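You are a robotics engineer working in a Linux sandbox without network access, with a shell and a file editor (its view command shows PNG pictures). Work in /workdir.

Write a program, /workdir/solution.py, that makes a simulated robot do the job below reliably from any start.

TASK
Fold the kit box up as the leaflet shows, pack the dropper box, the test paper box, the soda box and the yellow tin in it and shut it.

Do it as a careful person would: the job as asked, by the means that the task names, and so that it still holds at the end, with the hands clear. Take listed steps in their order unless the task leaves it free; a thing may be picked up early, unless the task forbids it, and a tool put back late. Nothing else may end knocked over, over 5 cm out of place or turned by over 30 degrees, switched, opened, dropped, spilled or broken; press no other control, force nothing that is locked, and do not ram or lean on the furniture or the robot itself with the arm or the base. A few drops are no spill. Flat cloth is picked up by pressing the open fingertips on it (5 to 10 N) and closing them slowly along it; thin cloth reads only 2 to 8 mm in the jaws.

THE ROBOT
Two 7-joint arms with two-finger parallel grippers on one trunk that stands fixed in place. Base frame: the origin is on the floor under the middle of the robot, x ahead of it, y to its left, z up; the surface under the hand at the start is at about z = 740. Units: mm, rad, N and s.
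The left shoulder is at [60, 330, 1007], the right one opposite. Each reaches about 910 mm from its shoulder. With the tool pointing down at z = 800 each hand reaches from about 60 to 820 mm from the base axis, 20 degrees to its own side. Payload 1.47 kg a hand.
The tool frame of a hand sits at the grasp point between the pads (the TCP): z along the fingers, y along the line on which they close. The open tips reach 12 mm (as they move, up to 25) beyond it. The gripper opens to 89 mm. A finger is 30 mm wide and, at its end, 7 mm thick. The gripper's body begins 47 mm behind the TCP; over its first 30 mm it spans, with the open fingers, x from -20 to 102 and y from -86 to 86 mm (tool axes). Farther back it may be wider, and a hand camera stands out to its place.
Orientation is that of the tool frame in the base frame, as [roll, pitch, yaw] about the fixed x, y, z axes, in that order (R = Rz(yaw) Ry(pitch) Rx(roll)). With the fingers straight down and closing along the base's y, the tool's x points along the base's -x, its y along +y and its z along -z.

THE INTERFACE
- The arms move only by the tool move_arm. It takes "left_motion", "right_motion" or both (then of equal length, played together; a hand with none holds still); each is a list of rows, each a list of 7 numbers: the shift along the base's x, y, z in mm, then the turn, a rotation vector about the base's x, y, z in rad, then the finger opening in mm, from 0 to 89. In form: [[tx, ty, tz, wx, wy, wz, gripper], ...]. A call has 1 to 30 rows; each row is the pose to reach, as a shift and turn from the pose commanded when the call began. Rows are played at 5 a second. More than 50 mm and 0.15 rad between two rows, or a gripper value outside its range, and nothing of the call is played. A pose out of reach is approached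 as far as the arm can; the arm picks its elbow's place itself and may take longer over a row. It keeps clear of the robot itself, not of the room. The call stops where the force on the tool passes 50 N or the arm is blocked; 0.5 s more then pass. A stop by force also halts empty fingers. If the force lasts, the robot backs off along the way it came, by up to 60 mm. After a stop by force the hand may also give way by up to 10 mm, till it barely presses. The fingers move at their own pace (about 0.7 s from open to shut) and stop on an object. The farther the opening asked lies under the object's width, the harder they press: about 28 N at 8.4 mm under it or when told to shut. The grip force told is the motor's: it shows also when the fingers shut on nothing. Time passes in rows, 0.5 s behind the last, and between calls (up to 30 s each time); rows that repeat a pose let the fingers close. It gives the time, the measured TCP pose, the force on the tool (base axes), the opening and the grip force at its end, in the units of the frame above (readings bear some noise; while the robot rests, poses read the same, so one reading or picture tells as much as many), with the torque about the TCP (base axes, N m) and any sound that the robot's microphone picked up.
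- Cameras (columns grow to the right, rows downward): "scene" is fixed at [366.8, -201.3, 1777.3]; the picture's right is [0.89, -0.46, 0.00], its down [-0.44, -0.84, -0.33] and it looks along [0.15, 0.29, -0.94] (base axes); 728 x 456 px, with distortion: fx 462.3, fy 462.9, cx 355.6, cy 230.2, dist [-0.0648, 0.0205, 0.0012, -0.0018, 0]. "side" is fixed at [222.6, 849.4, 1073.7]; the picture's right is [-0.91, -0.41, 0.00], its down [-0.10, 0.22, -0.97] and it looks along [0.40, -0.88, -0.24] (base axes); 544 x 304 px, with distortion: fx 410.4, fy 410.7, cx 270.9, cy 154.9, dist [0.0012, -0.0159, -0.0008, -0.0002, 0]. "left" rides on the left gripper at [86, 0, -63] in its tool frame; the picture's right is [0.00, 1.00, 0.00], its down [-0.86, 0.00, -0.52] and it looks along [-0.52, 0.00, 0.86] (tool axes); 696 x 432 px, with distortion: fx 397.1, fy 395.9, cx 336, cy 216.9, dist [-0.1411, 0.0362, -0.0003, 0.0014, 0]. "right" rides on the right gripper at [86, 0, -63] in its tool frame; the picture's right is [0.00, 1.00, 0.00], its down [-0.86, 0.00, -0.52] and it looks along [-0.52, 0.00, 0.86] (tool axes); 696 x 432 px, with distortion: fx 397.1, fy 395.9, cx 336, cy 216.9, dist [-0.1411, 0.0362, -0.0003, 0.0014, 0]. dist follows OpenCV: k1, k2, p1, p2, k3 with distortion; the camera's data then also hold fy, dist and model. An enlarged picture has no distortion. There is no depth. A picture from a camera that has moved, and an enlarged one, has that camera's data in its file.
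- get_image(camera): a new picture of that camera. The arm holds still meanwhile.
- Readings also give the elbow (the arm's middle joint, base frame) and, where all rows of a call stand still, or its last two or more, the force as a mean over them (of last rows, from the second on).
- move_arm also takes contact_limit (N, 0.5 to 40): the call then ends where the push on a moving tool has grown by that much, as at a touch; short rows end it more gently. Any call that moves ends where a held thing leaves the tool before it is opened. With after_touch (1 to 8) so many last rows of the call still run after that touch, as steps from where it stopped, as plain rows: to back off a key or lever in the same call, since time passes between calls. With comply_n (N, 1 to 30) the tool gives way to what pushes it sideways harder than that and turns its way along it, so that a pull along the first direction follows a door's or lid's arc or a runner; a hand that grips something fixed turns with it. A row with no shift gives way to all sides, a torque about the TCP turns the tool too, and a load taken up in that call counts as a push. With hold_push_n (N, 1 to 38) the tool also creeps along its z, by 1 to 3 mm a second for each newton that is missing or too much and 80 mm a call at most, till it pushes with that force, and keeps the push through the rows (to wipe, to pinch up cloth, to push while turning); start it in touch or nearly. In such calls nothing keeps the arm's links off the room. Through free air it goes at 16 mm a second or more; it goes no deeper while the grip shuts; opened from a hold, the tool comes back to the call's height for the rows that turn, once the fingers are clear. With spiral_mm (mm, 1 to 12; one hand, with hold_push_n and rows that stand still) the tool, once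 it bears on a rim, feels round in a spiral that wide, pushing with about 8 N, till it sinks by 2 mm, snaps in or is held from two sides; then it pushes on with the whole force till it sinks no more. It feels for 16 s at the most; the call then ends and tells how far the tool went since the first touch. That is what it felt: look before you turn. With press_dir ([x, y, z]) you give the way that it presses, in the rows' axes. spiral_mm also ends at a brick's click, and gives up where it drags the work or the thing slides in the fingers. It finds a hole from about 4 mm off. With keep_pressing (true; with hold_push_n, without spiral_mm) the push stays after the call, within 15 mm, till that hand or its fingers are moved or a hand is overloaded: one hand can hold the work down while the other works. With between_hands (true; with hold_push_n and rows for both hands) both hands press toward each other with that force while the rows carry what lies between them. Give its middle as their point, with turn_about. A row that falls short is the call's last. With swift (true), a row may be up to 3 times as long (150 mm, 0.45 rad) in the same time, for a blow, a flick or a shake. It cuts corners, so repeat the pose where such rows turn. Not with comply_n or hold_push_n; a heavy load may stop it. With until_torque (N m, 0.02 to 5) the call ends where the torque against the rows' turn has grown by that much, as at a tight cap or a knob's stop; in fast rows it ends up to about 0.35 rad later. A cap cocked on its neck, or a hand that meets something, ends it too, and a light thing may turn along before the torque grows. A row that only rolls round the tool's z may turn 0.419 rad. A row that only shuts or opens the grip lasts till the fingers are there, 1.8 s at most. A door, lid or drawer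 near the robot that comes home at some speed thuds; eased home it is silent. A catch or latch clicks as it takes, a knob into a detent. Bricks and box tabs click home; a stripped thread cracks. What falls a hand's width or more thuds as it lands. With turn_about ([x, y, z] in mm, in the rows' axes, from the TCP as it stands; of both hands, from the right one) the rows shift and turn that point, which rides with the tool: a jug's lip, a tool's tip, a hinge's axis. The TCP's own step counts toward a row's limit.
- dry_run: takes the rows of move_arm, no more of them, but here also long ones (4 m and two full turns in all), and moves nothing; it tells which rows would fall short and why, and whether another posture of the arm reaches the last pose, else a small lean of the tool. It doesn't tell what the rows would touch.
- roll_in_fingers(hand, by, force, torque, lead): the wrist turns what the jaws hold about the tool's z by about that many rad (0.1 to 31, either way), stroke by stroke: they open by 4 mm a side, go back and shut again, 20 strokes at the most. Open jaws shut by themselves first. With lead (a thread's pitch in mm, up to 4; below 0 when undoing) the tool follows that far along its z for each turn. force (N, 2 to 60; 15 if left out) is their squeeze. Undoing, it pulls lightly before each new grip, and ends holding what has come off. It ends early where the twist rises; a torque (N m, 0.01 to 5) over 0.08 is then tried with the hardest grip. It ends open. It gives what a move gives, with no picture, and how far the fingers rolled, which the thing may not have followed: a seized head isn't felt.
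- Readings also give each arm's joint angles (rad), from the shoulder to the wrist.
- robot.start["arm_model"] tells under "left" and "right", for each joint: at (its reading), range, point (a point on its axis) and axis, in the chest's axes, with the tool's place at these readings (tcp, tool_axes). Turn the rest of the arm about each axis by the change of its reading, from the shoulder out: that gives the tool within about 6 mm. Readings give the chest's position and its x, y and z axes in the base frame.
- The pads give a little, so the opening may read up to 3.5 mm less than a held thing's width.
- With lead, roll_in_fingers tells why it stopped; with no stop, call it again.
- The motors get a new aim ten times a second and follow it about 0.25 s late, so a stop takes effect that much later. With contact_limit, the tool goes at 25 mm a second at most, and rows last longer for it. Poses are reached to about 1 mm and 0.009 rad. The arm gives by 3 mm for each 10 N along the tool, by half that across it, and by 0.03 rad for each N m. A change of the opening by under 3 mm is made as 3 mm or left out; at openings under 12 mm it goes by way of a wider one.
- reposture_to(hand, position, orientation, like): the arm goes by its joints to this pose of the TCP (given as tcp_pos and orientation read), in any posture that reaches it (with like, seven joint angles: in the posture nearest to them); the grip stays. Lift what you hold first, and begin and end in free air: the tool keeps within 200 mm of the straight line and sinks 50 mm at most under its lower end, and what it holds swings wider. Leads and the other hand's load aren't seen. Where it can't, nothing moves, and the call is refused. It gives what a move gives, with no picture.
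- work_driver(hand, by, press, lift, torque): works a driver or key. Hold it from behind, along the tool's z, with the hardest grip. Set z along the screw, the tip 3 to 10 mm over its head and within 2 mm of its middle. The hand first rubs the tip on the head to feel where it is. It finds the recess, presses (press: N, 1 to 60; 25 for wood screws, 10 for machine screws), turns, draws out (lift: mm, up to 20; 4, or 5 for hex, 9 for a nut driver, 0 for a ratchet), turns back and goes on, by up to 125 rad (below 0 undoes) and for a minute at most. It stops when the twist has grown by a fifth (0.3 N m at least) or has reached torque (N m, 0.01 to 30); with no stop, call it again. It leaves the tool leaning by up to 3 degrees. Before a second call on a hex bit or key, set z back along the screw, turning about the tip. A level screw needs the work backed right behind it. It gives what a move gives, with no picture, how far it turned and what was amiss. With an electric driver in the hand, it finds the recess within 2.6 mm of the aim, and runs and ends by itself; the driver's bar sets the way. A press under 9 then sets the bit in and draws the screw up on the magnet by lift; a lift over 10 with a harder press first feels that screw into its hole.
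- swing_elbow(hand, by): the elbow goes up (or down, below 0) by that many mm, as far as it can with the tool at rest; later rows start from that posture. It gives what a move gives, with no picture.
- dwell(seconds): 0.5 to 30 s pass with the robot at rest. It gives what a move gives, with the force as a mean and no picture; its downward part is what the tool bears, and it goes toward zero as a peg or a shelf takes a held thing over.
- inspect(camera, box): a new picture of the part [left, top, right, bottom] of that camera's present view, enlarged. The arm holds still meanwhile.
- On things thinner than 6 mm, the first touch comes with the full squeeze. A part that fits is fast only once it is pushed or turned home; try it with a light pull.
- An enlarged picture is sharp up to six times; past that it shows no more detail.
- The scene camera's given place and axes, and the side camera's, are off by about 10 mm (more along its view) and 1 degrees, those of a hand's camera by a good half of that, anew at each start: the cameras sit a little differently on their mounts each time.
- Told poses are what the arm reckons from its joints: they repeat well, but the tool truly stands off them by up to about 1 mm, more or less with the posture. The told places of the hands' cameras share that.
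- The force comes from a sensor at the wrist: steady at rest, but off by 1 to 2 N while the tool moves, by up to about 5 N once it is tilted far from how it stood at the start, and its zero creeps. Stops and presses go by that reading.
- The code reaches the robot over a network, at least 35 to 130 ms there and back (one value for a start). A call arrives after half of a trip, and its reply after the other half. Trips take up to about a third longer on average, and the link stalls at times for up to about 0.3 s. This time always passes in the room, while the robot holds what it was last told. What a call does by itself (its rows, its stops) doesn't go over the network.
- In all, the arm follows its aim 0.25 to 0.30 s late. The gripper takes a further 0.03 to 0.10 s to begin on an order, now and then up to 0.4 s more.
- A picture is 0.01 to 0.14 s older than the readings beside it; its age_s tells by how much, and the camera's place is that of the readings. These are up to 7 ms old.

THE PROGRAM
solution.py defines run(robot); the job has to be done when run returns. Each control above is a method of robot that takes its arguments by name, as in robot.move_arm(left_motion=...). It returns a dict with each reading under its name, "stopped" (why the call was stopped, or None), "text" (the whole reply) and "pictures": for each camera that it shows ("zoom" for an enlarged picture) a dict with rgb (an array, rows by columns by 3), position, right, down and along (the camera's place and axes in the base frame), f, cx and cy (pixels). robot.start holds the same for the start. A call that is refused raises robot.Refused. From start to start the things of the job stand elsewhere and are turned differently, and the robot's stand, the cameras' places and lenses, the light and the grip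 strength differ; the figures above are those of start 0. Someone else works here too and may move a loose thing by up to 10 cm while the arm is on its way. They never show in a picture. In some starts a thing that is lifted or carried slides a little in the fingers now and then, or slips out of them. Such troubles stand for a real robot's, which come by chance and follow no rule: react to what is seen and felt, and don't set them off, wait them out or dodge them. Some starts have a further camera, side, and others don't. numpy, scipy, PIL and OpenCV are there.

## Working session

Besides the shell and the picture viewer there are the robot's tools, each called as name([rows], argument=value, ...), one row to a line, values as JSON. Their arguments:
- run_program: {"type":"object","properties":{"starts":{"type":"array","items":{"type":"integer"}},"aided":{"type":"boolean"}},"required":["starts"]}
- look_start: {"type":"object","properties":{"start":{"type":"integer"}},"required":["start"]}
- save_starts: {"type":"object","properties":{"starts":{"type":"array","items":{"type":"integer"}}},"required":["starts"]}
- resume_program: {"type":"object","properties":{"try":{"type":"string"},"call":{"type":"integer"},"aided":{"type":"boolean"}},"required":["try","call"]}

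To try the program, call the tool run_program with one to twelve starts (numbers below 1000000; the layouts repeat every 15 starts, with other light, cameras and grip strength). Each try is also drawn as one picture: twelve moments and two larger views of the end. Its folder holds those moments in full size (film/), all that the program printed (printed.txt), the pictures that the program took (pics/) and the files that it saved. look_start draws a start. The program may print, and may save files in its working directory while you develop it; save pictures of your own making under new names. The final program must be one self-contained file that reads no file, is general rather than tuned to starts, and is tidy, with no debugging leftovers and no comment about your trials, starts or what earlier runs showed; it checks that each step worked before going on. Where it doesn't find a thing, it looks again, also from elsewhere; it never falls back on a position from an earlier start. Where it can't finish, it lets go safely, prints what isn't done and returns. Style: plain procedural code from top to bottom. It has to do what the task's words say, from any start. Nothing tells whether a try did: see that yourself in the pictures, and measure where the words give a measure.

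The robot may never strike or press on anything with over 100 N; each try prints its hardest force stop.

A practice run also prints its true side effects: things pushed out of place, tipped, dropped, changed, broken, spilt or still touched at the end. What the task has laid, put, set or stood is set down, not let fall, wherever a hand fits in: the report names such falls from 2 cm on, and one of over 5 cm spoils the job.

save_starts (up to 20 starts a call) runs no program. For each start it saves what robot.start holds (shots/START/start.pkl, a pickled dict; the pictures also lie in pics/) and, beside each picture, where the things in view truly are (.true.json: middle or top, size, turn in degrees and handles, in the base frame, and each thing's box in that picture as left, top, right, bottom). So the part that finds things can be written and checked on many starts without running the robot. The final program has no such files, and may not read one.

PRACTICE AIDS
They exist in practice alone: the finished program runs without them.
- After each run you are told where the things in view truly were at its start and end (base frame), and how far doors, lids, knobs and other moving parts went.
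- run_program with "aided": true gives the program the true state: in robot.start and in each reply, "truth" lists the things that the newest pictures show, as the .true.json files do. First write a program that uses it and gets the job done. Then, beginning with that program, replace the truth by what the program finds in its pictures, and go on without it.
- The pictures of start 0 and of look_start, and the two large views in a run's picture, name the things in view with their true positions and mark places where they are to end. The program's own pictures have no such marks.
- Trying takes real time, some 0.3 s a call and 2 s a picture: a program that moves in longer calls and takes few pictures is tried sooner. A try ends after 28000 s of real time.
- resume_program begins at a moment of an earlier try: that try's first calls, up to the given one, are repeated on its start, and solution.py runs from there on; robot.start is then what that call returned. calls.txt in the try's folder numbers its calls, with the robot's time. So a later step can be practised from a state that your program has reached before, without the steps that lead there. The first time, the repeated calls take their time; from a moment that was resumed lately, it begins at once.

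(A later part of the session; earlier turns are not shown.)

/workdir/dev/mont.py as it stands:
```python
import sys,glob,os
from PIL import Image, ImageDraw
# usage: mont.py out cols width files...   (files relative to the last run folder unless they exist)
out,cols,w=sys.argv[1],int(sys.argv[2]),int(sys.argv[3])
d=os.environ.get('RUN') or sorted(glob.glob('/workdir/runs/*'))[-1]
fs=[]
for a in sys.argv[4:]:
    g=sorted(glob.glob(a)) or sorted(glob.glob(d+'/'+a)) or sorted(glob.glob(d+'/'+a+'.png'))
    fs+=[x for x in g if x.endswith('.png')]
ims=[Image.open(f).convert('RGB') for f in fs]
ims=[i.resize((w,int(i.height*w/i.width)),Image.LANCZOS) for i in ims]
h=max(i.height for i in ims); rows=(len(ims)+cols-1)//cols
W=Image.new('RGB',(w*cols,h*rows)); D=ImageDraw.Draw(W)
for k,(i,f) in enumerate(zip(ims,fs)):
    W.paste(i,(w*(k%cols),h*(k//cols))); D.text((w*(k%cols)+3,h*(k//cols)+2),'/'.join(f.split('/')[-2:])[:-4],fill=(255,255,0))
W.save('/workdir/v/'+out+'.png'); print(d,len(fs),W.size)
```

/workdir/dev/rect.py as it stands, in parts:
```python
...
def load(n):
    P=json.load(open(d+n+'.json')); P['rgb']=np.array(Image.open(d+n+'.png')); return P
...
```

resume_program(try="026_start5", call=240, aided=true)

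```text
start 5: the program ran to its end; ended at 522 s after 79 calls; force stops 0; side effects: none; picture: runs/028_start5/film.png
truly, at the start (base frame, mm): kit box middle [631.0, 114.0, 741.0], turned -177.0 degrees; dropper box middle [666.0, -342.0, 750.0], turned -174.0 degrees; kit box inside top [631.0, 112.0, 743.0], turned -177.0 degrees; test paper box middle [488.0, 331.0, 749.0], turned -132.0 degrees; soda box middle [462.0, -425.0, 750.0], turned -86.0 degrees; yellow tin middle [768.0, 315.0, 749.0], turned -132.0 degrees; kit box right front ear middle [520.0, 221.0, 741.0], turned to -0.0 degrees (shut 90.0, open 0.0); kit box right side middle [525.0, 109.0, 741.0], turned to 0.0 degrees (shut 90.0, open 0.0); kit box right lid wing middle [545.0, -110.0, 741.0], turned to 0.0 degrees (shut 90.0, open 0.0); kit box front wall middle [625.0, 224.0, 741.0], turned to -0.0 degrees (shut 90.0, open 0.0); kit box right back ear middle [530.0, -1.0, 741.0], turned to 0.0 degrees (shut 90.0, open 0.0); kit box wall top middle [624.0, 252.0, 741.0], turned to -0.0 degrees (shut 90.0, open 0.0); kit box inner wall middle [623.0, 279.0, 741.0], turned to 0.0 degrees (shut 90.0, open 0.0); kit box lid flap middle [646.0, -203.0, 741.0], turned to 0.0 degrees (shut 90.0, open 0.0); kit box lid middle [641.0, -102.0, 741.0], turned to 0.0 degrees (shut 90.0, open 0.0); kit box back wall middle [636.0, 3.0, 741.0], turned to -0.0 degrees (shut 90.0, open 0.0)
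truly, at the end (base frame, mm): kit box middle [600.0, 79.0, 741.0], turned 180.0 degrees; dropper box middle [666.0, -342.0, 750.0], turned -174.0 degrees; kit box inside top [600.0, 77.0, 743.0], turned 180.0 degrees; test paper box middle [488.0, 331.0, 749.0], turned -132.0 degrees; soda box middle [462.0, -425.0, 750.0], turned -86.0 degrees; yellow tin middle [768.0, 315.0, 749.0], turned -132.0 degrees; kit box wall top middle [600.0, 162.0, 789.0], turned to 93.1 degrees (shut 90.0, open 0.0); kit box front wall middle [600.0, 166.0, 766.0], turned to 89.4 degrees (shut 90.0, open 0.0); kit box lid flap middle [600.0, 154.0, 771.0], turned to 87.2 degrees (shut 90.0, open 0.0); kit box inner wall middle [600.0, 159.0, 765.0], turned to 86.0 degrees (shut 90.0, open 0.0); kit box left front ear middle [653.0, 162.0, 766.0], turned to 89.6 degrees (shut 90.0, open 0.0); peg pot middle [610.0, 491.0, 760.0], turned -90.0 degrees; kit box back wall middle [600.0, -9.0, 766.0], turned to 87.3 degrees (shut 90.0, open 0.0); clothes peg middle [495.0, 506.0, 745.0], turned -70.0 degrees; kit box left back ear middle [655.0, -5.0, 766.0], turned to 89.4 degrees (shut 90.0, open 0.0); kit box right back ear middle [545.0, -5.0, 766.0], turned to 89.4 degrees (shut 90.0, open 0.0)
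truly, parts that move: kit box right front ear turns from 90 (shut) to 0 (open) degrees: -0 at the start, -0 to 89.6 on the way, 89.6 at the end; kit box right side turns from 90 (shut) to 0 (open) degrees: 0 at the start, 0 to 89.6 on the way, 89.6 at the end; kit box right lid wing turns from 90 (shut) to 0 (open) degrees: 0 at the start, 0 to 90.4 on the way, 90.3 at the end; kit box front wall turns from 90 (shut) to 0 (open) degrees: -0 at the start, -0 to 90.5 on the way, 89.4 at the end; kit box right back ear turns from 90 (shut) to 0 (open) degrees: 0 at the start, 0 to 90 on the way, 89.4 at the end; kit box wall top turns from 90 (shut) to 0 (open) degrees: -0 at the start, -0 to 93.2 on the way, 93.1 at the end; kit box inner wall turns from 90 (shut) to 0 (open) degrees: 0 at the start, 0 to 89.7 on the way, 86 at the end; kit box lid flap turns from 90 (shut) to 0 (open) degrees: 0 at the start, 0 to 112.8 on the way, 87.2 at the end
89 sL89 fL90 FW90 WT90 IW89 LID13 FL30 wR90 wL92
#10 t=380 lid let go [602.0, 73.0, 741.0] 180.0 0 sR89 sL89 fL90 FW90 WT91 IW88 LID-1 FL71 wR90 wL92
   22 r[ -0.3 280.2  64.2] F[-0.4  0.5  0.1]
#17 t=389 22 [602.0, 73.0, 741.0] 180.0 0 sR89 sL89 fL90 FW90 WT92 IW88 LID2 FL71 wR90 wL92
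   94 r[ -0.7  88.  172.6] F[-0.5  0.6  0.3]
#20 t=394 94 [602.0, 73.0, 742.0] 180.0 0 sR90 sL90 fL90 FW90 WT92 IW87 LID10 FL71 wR90 wL92
#24 t=404 rest [603.0, 73.0, 741.0] 180.0 0 sR90 sL90 fL90 FW90 WT92 IW87 FL71 wR90 wL92
   46 l[  0.9 -75.7  51.5] F[-2.5 -0.1 19.7] r[  0.2  39.1 101.4] F[-1.2  0.7  1.6]
#30 t=413 46 [603.0, 73.0, 741.0] 180.0 0 fL90 bR90 bL90 FW90 WT93 IW86 BW90 LID45 FL71 wR90 wL92
   #31 left joints allow a turn about the tool's z of: [2.618, -3.665]
   #31 SHORT left 14.3
#34 t=417 F off [601.0, 80.0, 741.0] -180.0 0 sR90 sL90 bR90 bL90 WT93 BW90 LID42 FL71 wR90 wL92
   68 r[ 0.3 23.  80.7] F[-0.4  0.3  2.7]
#37 t=419 68 [602.0, 82.0, 741.0] -180.0 0 sR90 sL90 bR90 bL90 WT93 BW90 LID63 FL71 wR90 wL92
   A on l[ -0.3 -57.3  95.5] F[-0.1  0.5  1.1] r[ 0.1 23.3 80.1] F[-0.4  0.2  0.2]
#41 t=423 A on [601.0, 84.0, 741.0] -180.0 0 fL90 bR90 bL90 FW89 WT93 IW86 BW90 LID67 FL71 wR90 wL92
   backed l[ -0.5 -57.5  95.5] F[-0.3  0.2  0.8] r[  0.2 101.   27.9] F[-0.2 -0.1  0.4]
#47 t=428 backed [601.0, 84.0, 741.0] -180.0 0 bR90 bL90 FW89 WT93 IW86 BW90 LID66 FL71 wR90 wL92
   tucked l[ -0.5 -46.1  88.5] F[-0.6 -0.4  0.6] r[  0.1 101.   27.9] F[-0.3  0.1  0.5]
#50 t=431 tucked [600.0, 74.0, 741.0] 180.0 0 fL90 bR90 bL90 FW89 WT93 IW86 BW90 LID70 FL113 wL92
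   80 l[ -0.4 -50.8  64.7] F[-0.4 -0.3  0.5] r[  0.3 101.4  27.9] F[-0.3  0.7  0.5]
#54 t=434 80 [600.0, 72.0, 741.0] 180.0 0 fL90 bR90 bL90 FW89 WT93 IW86 BW90 LID79 FL108 wL92
   open l[ -0.3 -67.   72.4] F[-0.4 -0.3  1. ] r[  0.  100.8  28.1] F[-0.3  0.   0.3]
#57 t=436 open [600.0, 77.0, 741.0] 180.0 0 fL90 bR90 bL90 FW89 WT93 IW86 BW89 LID80 FL94 wL92
   92 l[ -0.5 -68.1  39.9] F[-0.1 -0.1  0.5] r[  0.1 100.8  28.1] F[-0.4  0.1  0.3]
#60 t=439 92 [600.0, 79.0, 741.0] 180.0 0 fL90 bR90 bL90 FW89 WT93 IW86 BW89 LID93 FL87 wL92
#65 t=452 F gone [600.0, 79.0, 741.0] 180.0 0 fL90 bR89 bL89 FW89 WT93 IW86 BW87 LID92 FL87 wL92
#68 t=456 shut? [600.0, 79.0, 741.0] 180.0 0 sR90 sL90 fL90 FW89 WT93 IW86 LID92 FL87 wR90 wL92
#71 t=487 shut? [600.0, 79.0, 741.0] 180.0 0 sR90 sL90 fL90 FW89 WT93 IW86 LID92 FL87 wR90 wL92
#74 t=518 shut? [600.0, 79.0, 741.0] 180.0 0 sR90 sL90 fL90 FW89 WT93 IW86 LID92 FL87 wR90 wL92
```

```bash
cd /workdir
cp dev/fold.py dev/fold_028.py; python dev/mont.py m 2 640 e1 e2 f b
```

```text
/workdir/runs/028_start5 4 (1280, 722)
```

View /workdir/v/m.png

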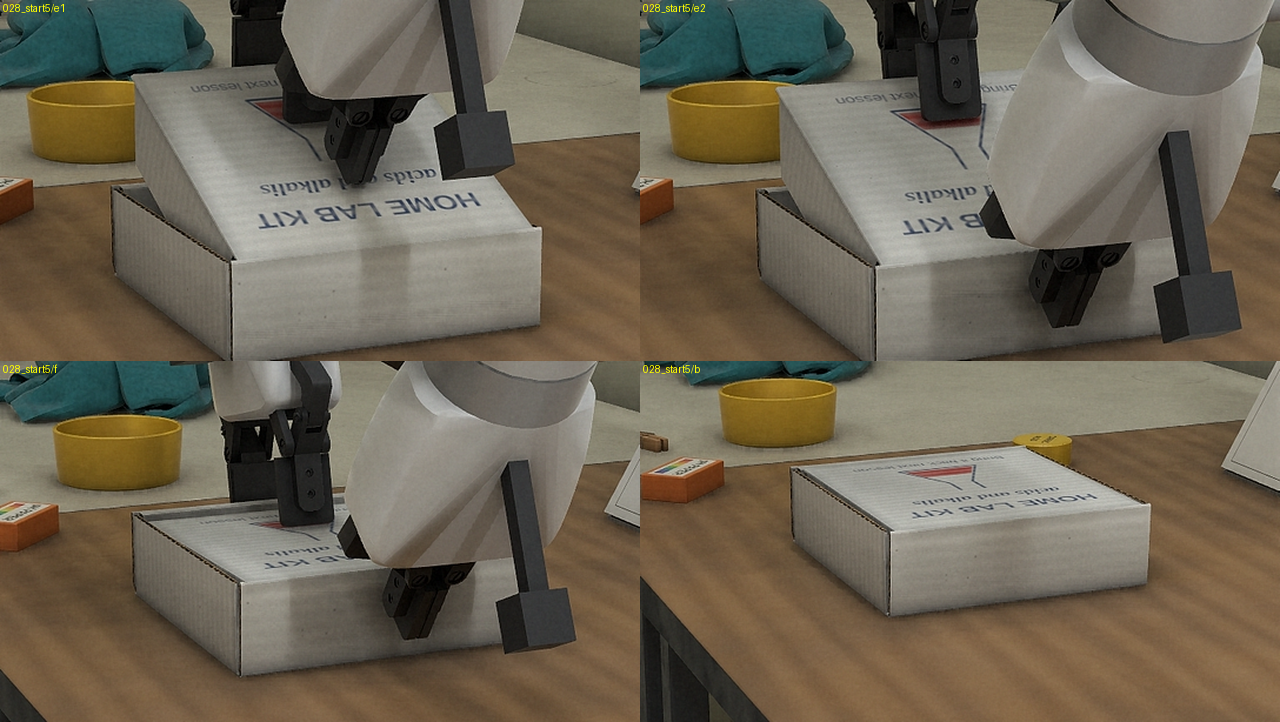

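View /workdir/v/top.png

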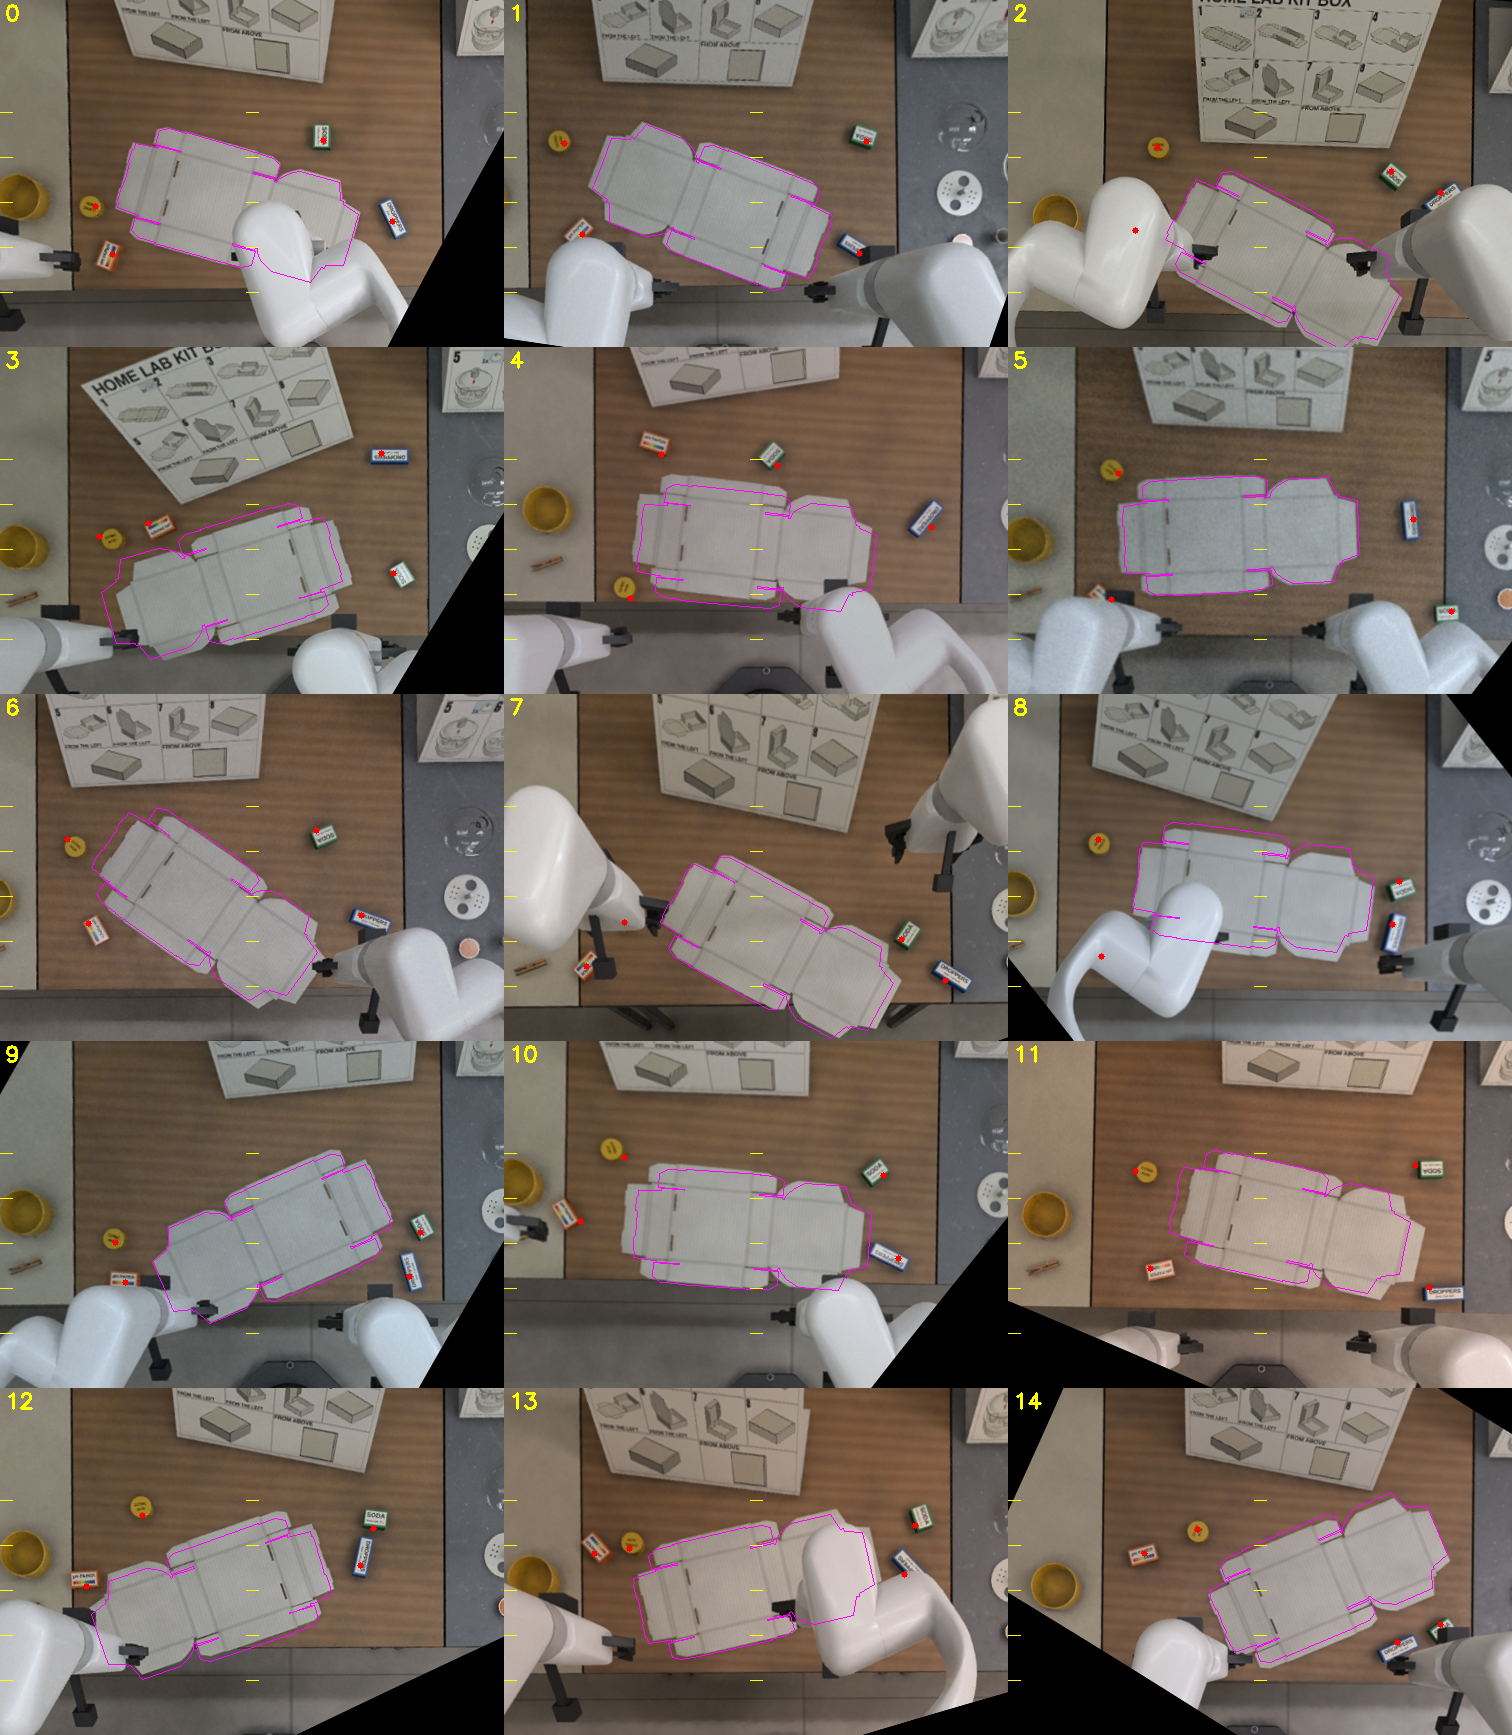

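```bash
cd /workdir && cat dev/geo.py dev/kin.py; sed -n 1,60p dev/lib0.py; python - <<'E'
import json,glob
for i in range(15):
    T={}
    for f in glob.glob(f'/workdir/shots/{i}/pics/*.true.json'):
        d=json.load(open(f)); d=d if isinstance(d,list) else d.get('things',d)
        for t in d: T[t['name']]=t
    print(i,len(glob.glob(f'/workdir/shots/{i}/pics/*.true.json')),*['%s%s/%s'%(n[:4],[int(x) for x in T[n]['centre'][:2]],int(T[n]['yaw'])) for n in('kit box','dropper box','soda box','test paper box','yellow tin') if n in T])
E
```

```text
import numpy as np
HALF=np.array([(0,-186.5),(27,-186.5),(30,-189.5),(59,-189.5),(62,-186.5),(74.5,-186.5),(78,-141),(78,-135),(82.3,-135),(82.3,-90),(81,-84),(84,-84),(84,-142),(115.5,-142),(126,-123),(126,-84),(128,-84),(128,82),(126.3,82),(126.3,117),(116,136),(84.3,136),(84.3,83),(81,83),(81,133.5),(76.8,135),(77,139),(84,141),(91,145.5),(101,156),(108,168),(115.7,183),(115.7,272),(77,287.5),(77,294),(71.5,294.5),(59.5,333.5),(0,333.5)])
OUT=np.vstack([HALF,(HALF*[-1,1])[::-1][1:-1]])
import numpy as np, pickle
from scipy.spatial.transform import Rotation as Rot
from scipy.spatial import cKDTree
def rv(v):
    a=np.linalg.norm(v)
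    if a<1e-12: return np.eye(3)
    x,y,z=np.asarray(v)/a; K=np.array([[0,-z,y],[z,0,-x],[-y,x,0]]); return np.eye(3)+np.sin(a)*K+(1-np.cos(a))*K@K
AM=pickle.load(open('/workdir/shots/0/start.pkl','rb'))['arm_model']
AM={h:{k:np.array(v,float) for k,v in m.items()} for h,m in AM.items()}
CH=np.array([0,0,1007.])
def fk(h,q):
    m=AM[h]; R=np.eye(3); t=np.zeros(3); P=[];Z=[]
    for a,p,d in zip(m['axis'],m['point'],np.asarray(q)-m['at']):
        a=a/np.linalg.norm(a)
        P.append(R@p+t+CH); Z.append(R@a); r=rv(a*d); t=t+R@(p-r@p); R=R@r
    return R@m['tcp']+t+CH,R@m['tool_axes'].T,np.array(P),np.array(Z)
def ik(h,q,p,R,it=30):
    q=np.array(q,float); lo,hi=AM[h]['range'].T
    for _ in range(it):
        pp,RR,P,Z=fk(h,q)
        e=np.r_[(p-pp)/300,Rot.from_matrix(R@RR.T).as_rotvec()]
        n=np.linalg.norm(e)
        if n<2e-3: break
        if n>0.3: e*=0.3/n
        J=np.vstack([np.cross(Z,pp-P).T/300,Z.T])
        free=np.ones(7)
        for k in range(3):
            Jf=J*free; dq=Jf.T@np.linalg.solve(Jf@Jf.T+0.002*np.eye(6),e)
            bad=((q+dq>hi)|(q+dq<lo))&(free>0)
            if not bad.any(): break
            free[bad]=0
        q=np.clip(q+dq,lo,hi)
    pp,RR,P,Z=fk(h,q)
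    return q,np.linalg.norm(p-pp),np.linalg.norm(Rot.from_matrix(R@RR.T).as_rotvec())
if __name__=='__main__':
    for s in (0,1,6,12):
        d=pickle.load(open(f'/workdir/shots/{s}/start.pkl','rb'))
        for h in ('left','right'):
            p,R,P,Z=fk(h,d[h+'_joint angles']); Rt=Rot.from_euler('xyz',d[h+'_orientation']).as_matrix()
            print(h,p.round(1),d[h+'_tcp_pos'],Rot.from_matrix(R.T@Rt).as_rotvec().round(3),d[h+'_joint angles'])
import numpy as np, json, time
from scipy.spatial.transform import Rotation as Rot
from PIL import Image
np.set_printoptions(precision=1, suppress=True, linewidth=200)
S = {}
def A(*a): return np.array(a, float)
def unit(v):
    v=np.asarray(v,float); return v/np.linalg.norm(v)
def rv(v): return Rot.from_rotvec(v).as_matrix()
def frame(z, x):
    z=unit(z); x=np.asarray(x,float); x=unit(x-z*(x@z)); return np.column_stack([x,np.cross(z,x),z])
def meas(h, r=None):
    r=r or S['r']
    return np.array(r[h+'_tcp_pos'],float), Rot.from_euler('xyz', r[h+'_orientation']).as_matrix()
def init(robot):
    S['robot']=robot; S['r']=robot.start; S['T']={}
    for h in ('left','right'):
        p,R=meas(h); S[h]=[p,R,float(robot.start[h+'_gripper_width'])]
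    note(robot.start)
def note(r):
    for t in (r.get('truth') or []) if not isinstance(r.get('truth'),dict) else r['truth']['things']:
        S['T'][t['name']]=t
def play(step=40., turn=0.13, hold=0, **kw):
    paths={h:kw.pop(h) for h in ('left','right') if h in kw}
    n=max(len(v) for v in paths.values())
    rows={h:[] for h in paths}
    cur={h:list(S[h]) for h in paths}
    for i in range(n):
        tg={}
        for h,v in paths.items():
            w=list(v[min(i,len(v)-1)])+[None]*2
            tg[h]=[cur[h][k] if w[k] is None else w[k] for k in range(3)]
        m=1
        for h in paths:
            d=Rot.from_matrix(tg[h][1]@cur[h][1].T).as_rotvec()
            m=max(m,int(np.ceil(np.linalg.norm(tg[h][0]-cur[h][0])/step-1e-6)),int(np.ceil(np.linalg.norm(d)/turn-1e-6)))
        for h in paths:
            d=Rot.from_matrix(tg[h][1]@cur[h][1].T).as_rotvec()
            for k in range(1,m+1):
                rows[h].append([cur[h][0]+(tg[h][0]-cur[h][0])*k/m, rv(d*k/m)@cur[h][1], tg[h][2]])
            cur[h]=tg[h]
    for h in paths: rows[h]+= [rows[h][-1]]*hold
    N=len(next(iter(rows.values())))
    for a in range(0,N,30):
        args={}
        for h in paths:
            args[h+'_motion']=[[*map(float,p-S[h][0]),*map(float,Rot.from_matrix(R@S[h][1].T).as_rotvec()),float(g)] for p,R,g in rows[h][a:a+30]]
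        r=S['robot'].move_arm(**args,**kw); S['r']=r; note(r)
        for h in paths: S[h]=list(rows[h][a:a+30][-1])
        if r['stopped']:
            for h in paths: S[h][0],S[h][1]=meas(h)
        if r['stopped']:
            if 'changed by as much' not in r['stopped']: print('   stopped:',r['stopped'][:200])
            break
        for h in paths:
            e=np.linalg.norm(meas(h)[0]-S[h][0])
            if e>14: print('   SHORT',h,round(e,1),why(r))
    return r
def st(tag=''):
    r=S['r']
0 4 kit [609, 100]/164 drop[558, -312]/-155 soda[737, -159]/178 test[485, 311]/-23 yell[592, 348]/76
1 4 kit [567, 30]/-21 drop[487, -230]/58 soda[735, -245]/71 test[530, 385]/-45 yell[731, 426]/12
2 4 kit [500, 9]/153 drop[622, -401]/-53 soda[670, -293]/52 test[538, 276]/130 yell[722, 227]/-89
3 4 kit [546, -1]/17 drop[813, -287]/89 soda[547, -315]/31 test[657, 230]/116 yell[630, 339]/-72
4 4 kit [606, 70]/174 drop[648, -390]/141 soda[786, -47]/138 test[811, 211]/-107 yell[492, 278]/-19
5 4 kit [631, 114]/-177 drop[666, -342]/-174 soda[462, -425]/-86 test[488, 331]/-132 yell[768, 315]/-132
6 4 kit [619, 162]/145 drop[557, -244]/-110 soda[746, -143]/113 test[541, 363]/-152 yell[727, 409]/-132
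7 4 kit [517, 14]/151 drop[414, -420]/-123 soda[505, -324]/-35 test[444, 376]/136 yell[542, 292]/-56
8 4 kit [624, 86]/173 drop[537, -294]/165 soda[634, -310]/110 test[466, 352]/-124 yell[726, 359]/151
9 4 kit [634, -110]/23 drop[526, -351]/16 soda[625, -375]/28 test[513, 282]/-94 yell[603, 304]/-110
10 4 kit [631, 80]/176 drop[567, -316]/64 soda[752, -283]/-51 test[649, 391]/-147 yell[791, 293]/-157
11 4 kit [658, 4]/168 drop[502, -376]/-86 soda[774, -345]/92 test[544, 243]/103 yell[759, 277]/-109
12 4 kit [600, 23]/19 drop[656, -242]/168 soda[738, -269]/-97 test[609, 367]/-87 yell[766, 243]/-81
13 4 kit [596, 74]/-167 drop[636, -329]/43 soda[745, -355]/-161 test[683, 359]/41 yell[693, 281]/84
14 4 kit [604, -87]/-157 drop[485, -305]/-64 soda[525, -402]/-53 test[683, 257]/-74 yell[736, 138]/-19
```

```bash
cd /workdir
python - <<'E'
import pickle,numpy as np,json
for i in range(15):
    d=pickle.load(open(f'/workdir/shots/{i}/start.pkl','rb'))
    print(i,d['left_tcp_pos'],d['left_orientation'],d['right_tcp_pos'],d['right_orientation'],d['chest position'],list(d['pictures']))
P=d['pictures']['left']; print({k:(v if k!='rgb' else v.shape) for k,v in P.items()})
print(json.load(open('/workdir/shots/3/pics/000_scene.true.json')))
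E
```

```text
0 [448.5, 289.9, 1008.7] [3.142, 0.0, -3.142] [444.8, -127.5, 1034.6] [-3.141, 0.0, -3.14] [-0.0, -0.1, 1006.9] ['scene', 'right', 'left', 'side']
1 [387.5, 252.4, 1074.9] [-3.142, 0.002, 3.14] [380.5, -92.2, 1066.1] [3.142, 0.0, 3.141] [0.2, 0.1, 1007.1] ['scene', 'right', 'left', 'side']
2 [433.1, 163.6, 1022.0] [3.141, 0.0, -3.14] [421.6, -191.3, 1053.4] [-3.141, 0.002, -3.141] [0.2, -0.2, 1007.1] ['scene', 'right', 'left', 'side']
3 [419.7, 195.8, 1015.0] [-3.141, 0.0, 3.142] [405.7, -222.3, 1043.6] [-3.141, 0.0, -3.141] [0.1, -0.2, 1007.0] ['scene', 'right', 'left', 'side']
4 [401.3, 230.8, 1045.8] [3.141, 0.0, 3.142] [435.7, -155.6, 1013.8] [-3.142, 0.0, -3.14] [-0.1, 0.0, 1006.9] ['scene', 'right', 'left', 'side']
5 [427.5, 176.8, 999.8] [-3.142, 0.0, 3.141] [425.3, -183.4, 1016.5] [3.141, 0.002, -3.14] [-0.1, -0.0, 1007.0] ['scene', 'right', 'left', 'side']
6 [295.1, 654.0, 974.7] [3.142, -0.002, 3.14] [442.7, -134.4, 991.8] [-3.141, 0.0, -3.142] [0.1, 0.0, 1007.1] ['scene', 'right', 'left', 'side']
7 [415.6, 203.0, 1063.5] [3.141, 0.0, 3.142] [569.8, -295.5, 976.1] [-3.14, 0.0, 3.142] [-0.0, -0.0, 1006.9] ['scene', 'right', 'left', 'side']
8 [485.6, 223.1, 1001.5] [3.142, 0.002, -3.138] [450.7, -197.2, 985.2] [-3.141, 0.0, 3.142] [0.0, -0.1, 1007.0] ['scene', 'right', 'left', 'side']
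9 [455.0, 89.8, 974.2] [-3.142, 0.0, 3.141] [436.5, -246.7, 1048.9] [-3.142, -0.002, 3.14] [-0.0, -0.1, 1007.0] ['scene', 'right', 'left', 'side']
10 [559.7, 334.2, 1034.5] [3.141, 0.002, -3.14] [429.7, -172.4, 1053.1] [3.141, 0.002, 3.141] [0.0, 0.1, 1007.0] ['scene', 'right', 'left', 'side']
11 [415.9, 203.1, 1013.3] [-3.142, 0.0, -3.14] [429.1, -172.9, 1065.5] [3.14, 0.0, 3.14] [-0.2, -0.1, 1007.1] ['scene', 'right', 'left', 'side']
12 [413.1, 207.7, 1082.5] [-3.141, 0.0, -3.141] [450.5, -667.5, 1049.8] [3.142, 0.0, -3.142] [-0.0, 0.0, 1007.1] ['scene', 'right', 'left', 'side']
13 [409.0, 215.3, 1064.6] [3.141, -0.002, -3.142] [470.5, -139.1, 1012.5] [3.14, 0.002, 3.14] [0.1, -0.0, 1006.9] ['scene', 'right', 'left', 'side']
14 [450.3, 107.6, 1043.8] [3.141, 0.0, -3.14] [444.6, -269.8, 1008.4] [-3.14, 0.002, -3.14] [0.1, 0.0, 1006.8] ['scene', 'right', 'left', 'side']
{'position': array([ 363.6,  107.1, 1106.7]), 'right': array([-6.e-04,  1.e+00, -8.e-04]), 'down': array([0.8558, 0.0009, 0.5172]), 'along': array([ 5.172e-01, -4.000e-04, -8.558e-01]), 'f': 397.1, 'cx': 336.0, 'cy': 216.9, 'fy': 395.9, 'dist': array([-0.1411,  0.0362, -0.0003,  0.0014,  0.    ]), 'model': 'radial', 'age_s': 0.027, 'rgb': (432, 696, 3)}
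{'time_s': 0.0, 'things': [{'name': 'kit box', 'centre': [546.0, -1.0, 741.0], 'size': [163.0, 173.0, 3.0], 'yaw': 17.0, 'tilt': 0, 'foot_top_z': [740.0, 743.0], 'box': [280, 229, 381, 326]}, {'name': 'dropper box', 'centre': [813.0, -287.0, 750.0], 'size': [85.0, 30.0, 20.0], 'yaw': 89.0, 'tilt': 0, 'foot_top_z': [740.0, 760.0], 'box': [477, 300, 512, 339]}, {'name': 'kit box inside', 'top': [545.0, 0.0, 743.0], 'size': [136.0, 136.0], 'yaw': 17.0}, {'name': 'test paper box', 'centre': [657.0, 230.0, 749.0], 'size': [60.0, 36.0, 19.0], 'yaw': 116.0, 'tilt': 0, 'foot_top_z': [740.0, 759.0], 'box': [308, 166, 336, 191]}, {'name': 'soda box', 'centre': [547.0, -315.0, 750.0], 'size': [50.0, 38.0, 20.0], 'yaw': 31.0, 'tilt': 0, 'foot_top_z': [740.0, 760.0], 'box': [391, 380, 417, 411]}, {'name': 'yellow tin', 'centre': [630.0, 339.0, 749.0], 'size': [46.0, 46.0, 19.0], 'yaw': -72.0, 'tilt': 0, 'foot_top_z': [740.0, 759.0], 'box': [284, 143, 302, 161]}, {'name': 'kit box left lid wing', 'centre': [391.0, 181.0, 741.0], 'handles': [[375.0, 187.0, 741.0]], 'moves': 'turns', 'axis': [-0.29, 0.96, 0.0], 'pivot': [409.0, 183.0, 741.0], 'now': 0.0, 'shut_open': [90.0, 0.0], 'box': [216, 223, 265, 265]}, {'name': 'kit box lid', 'centre': [483.0, 206.0, 741.0], 'moves': 'turns', 'axis': [0.96, 0.29, 0.0], 'pivot': [507.0, 127.0, 741.0], 'now': -0.0, 'shut_open': [90.0, 0.0], 'box': [222, 180, 311, 263]}, {'name': 'kit box lid flap', 'centre': [454.0, 302.0, 741.0], 'handles': [[450.0, 314.0, 741.0]], 'moves': 'turns', 'axis': [0.96, 0.29, 0.0], 'pivot': [459.0, 283.0, 741.0], 'now': 0.0, 'shut_open': [90.0, 0.0], 'box': [219, 176, 265, 220]}, {'name': 'kit box left back ear', 'centre': [413.0, 73.0, 741.0], 'handles': [[416.0, 96.0, 741.0]], 'moves': 'turns', 'axis': [0.96, 0.29, 0.0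], 'pivot': [420.0, 47.0, 741.0], 'now': 0.0, 'shut_open': [90.0, 0.0], 'box': [254, 265, 280, 293]}, {'name': 'kit box back wall', 'centre': [514.0, 105.0, 741.0], 'moves': 'turns', 'axis': [0.96, 0.29, 0.0], 'pivot': [521.0, 81.0, 741.0], 'now': -0.0, 'shut_open': [90.0, 0.0], 'box': [266, 217, 327, 278]}, {'name': 'kit box right lid wing', 'centre': [573.0, 236.0, 741.0], 'handles': [[583.0, 251.0, 741.0]], 'moves': 'turns', 'axis': [0.29, -0.96, 0.0], 'pivot': [557.0, 228.0, 741.0], 'now': 0.0, 'shut_open': [90.0, 0.0], 'box': [268, 175, 312, 217]}, {'name': 'kit box left front ear', 'centre': [477.0, -140.0, 741.0], 'handles': [[493.0, -159.0, 741.0]], 'moves': 'turns', 'axis': [-0.96, -0.29, 0.0], 'pivot': [468.0, -112.0, 741.0], 'now': -0.0, 'shut_open': [90.0, 0.0], 'box': [318, 327, 351, 355]}, {'name': 'kit box right back ear', 'centre': [615.0, 135.0, 741.0], 'handles': [[605.0, 153.0, 741.0]], 'moves': 'turns', 'axis': [0.96, 0.29, 0.0], 'pivot': [623.0, 109.0, 741.0], 'now': 0.0, 'shut_open': [90.0, 0.0], 'box': [313, 207, 340, 229]}, {'name': 'kit box left side', 'centre': [445.0, -32.0, 741.0], 'moves': 'turns', 'axis': [-0.29, 0.96, 0.0], 'pivot': [468.0, -25.0, 741.0], 'now': 0.0, 'shut_open': [90.0, 0.0], 'box': [267, 279, 332, 342]}, {'name': 'kit box inner wall', 'centre': [594.0, -159.0, 741.0], 'handles': [[598.0, -174.0, 741.0]], 'moves': 'turns', 'axis': [-0.96, -0.29, 0.0], 'pivot': [587.0, -137.0, 741.0], 'now': 0.0, 'shut_open': [90.0, 0.0], 'box': [352, 291, 412, 355]}]}
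```

```bash
cd /workdir && wc -l dev/*.py && ls runs | tail -5
```

```text
  134 dev/core.py
   69 dev/dbg.py
   28 dev/e1.py
   41 dev/e2.py
   29 dev/e3.py
   17 dev/e4.py
  263 dev/fold.py
  263 dev/fold_028.py
    3 dev/geo.py
   14 dev/gm.py
   40 dev/kin.py
  110 dev/lib0.py
   64 dev/mock.py
   16 dev/mont.py
   24 dev/rect.py
   25 dev/top.py
   27 dev/x1.py
   33 dev/x2.py
   13 dev/x3.py
 1213 total
024_start5
025_start5
026_start5
027_start5
028_start5
```

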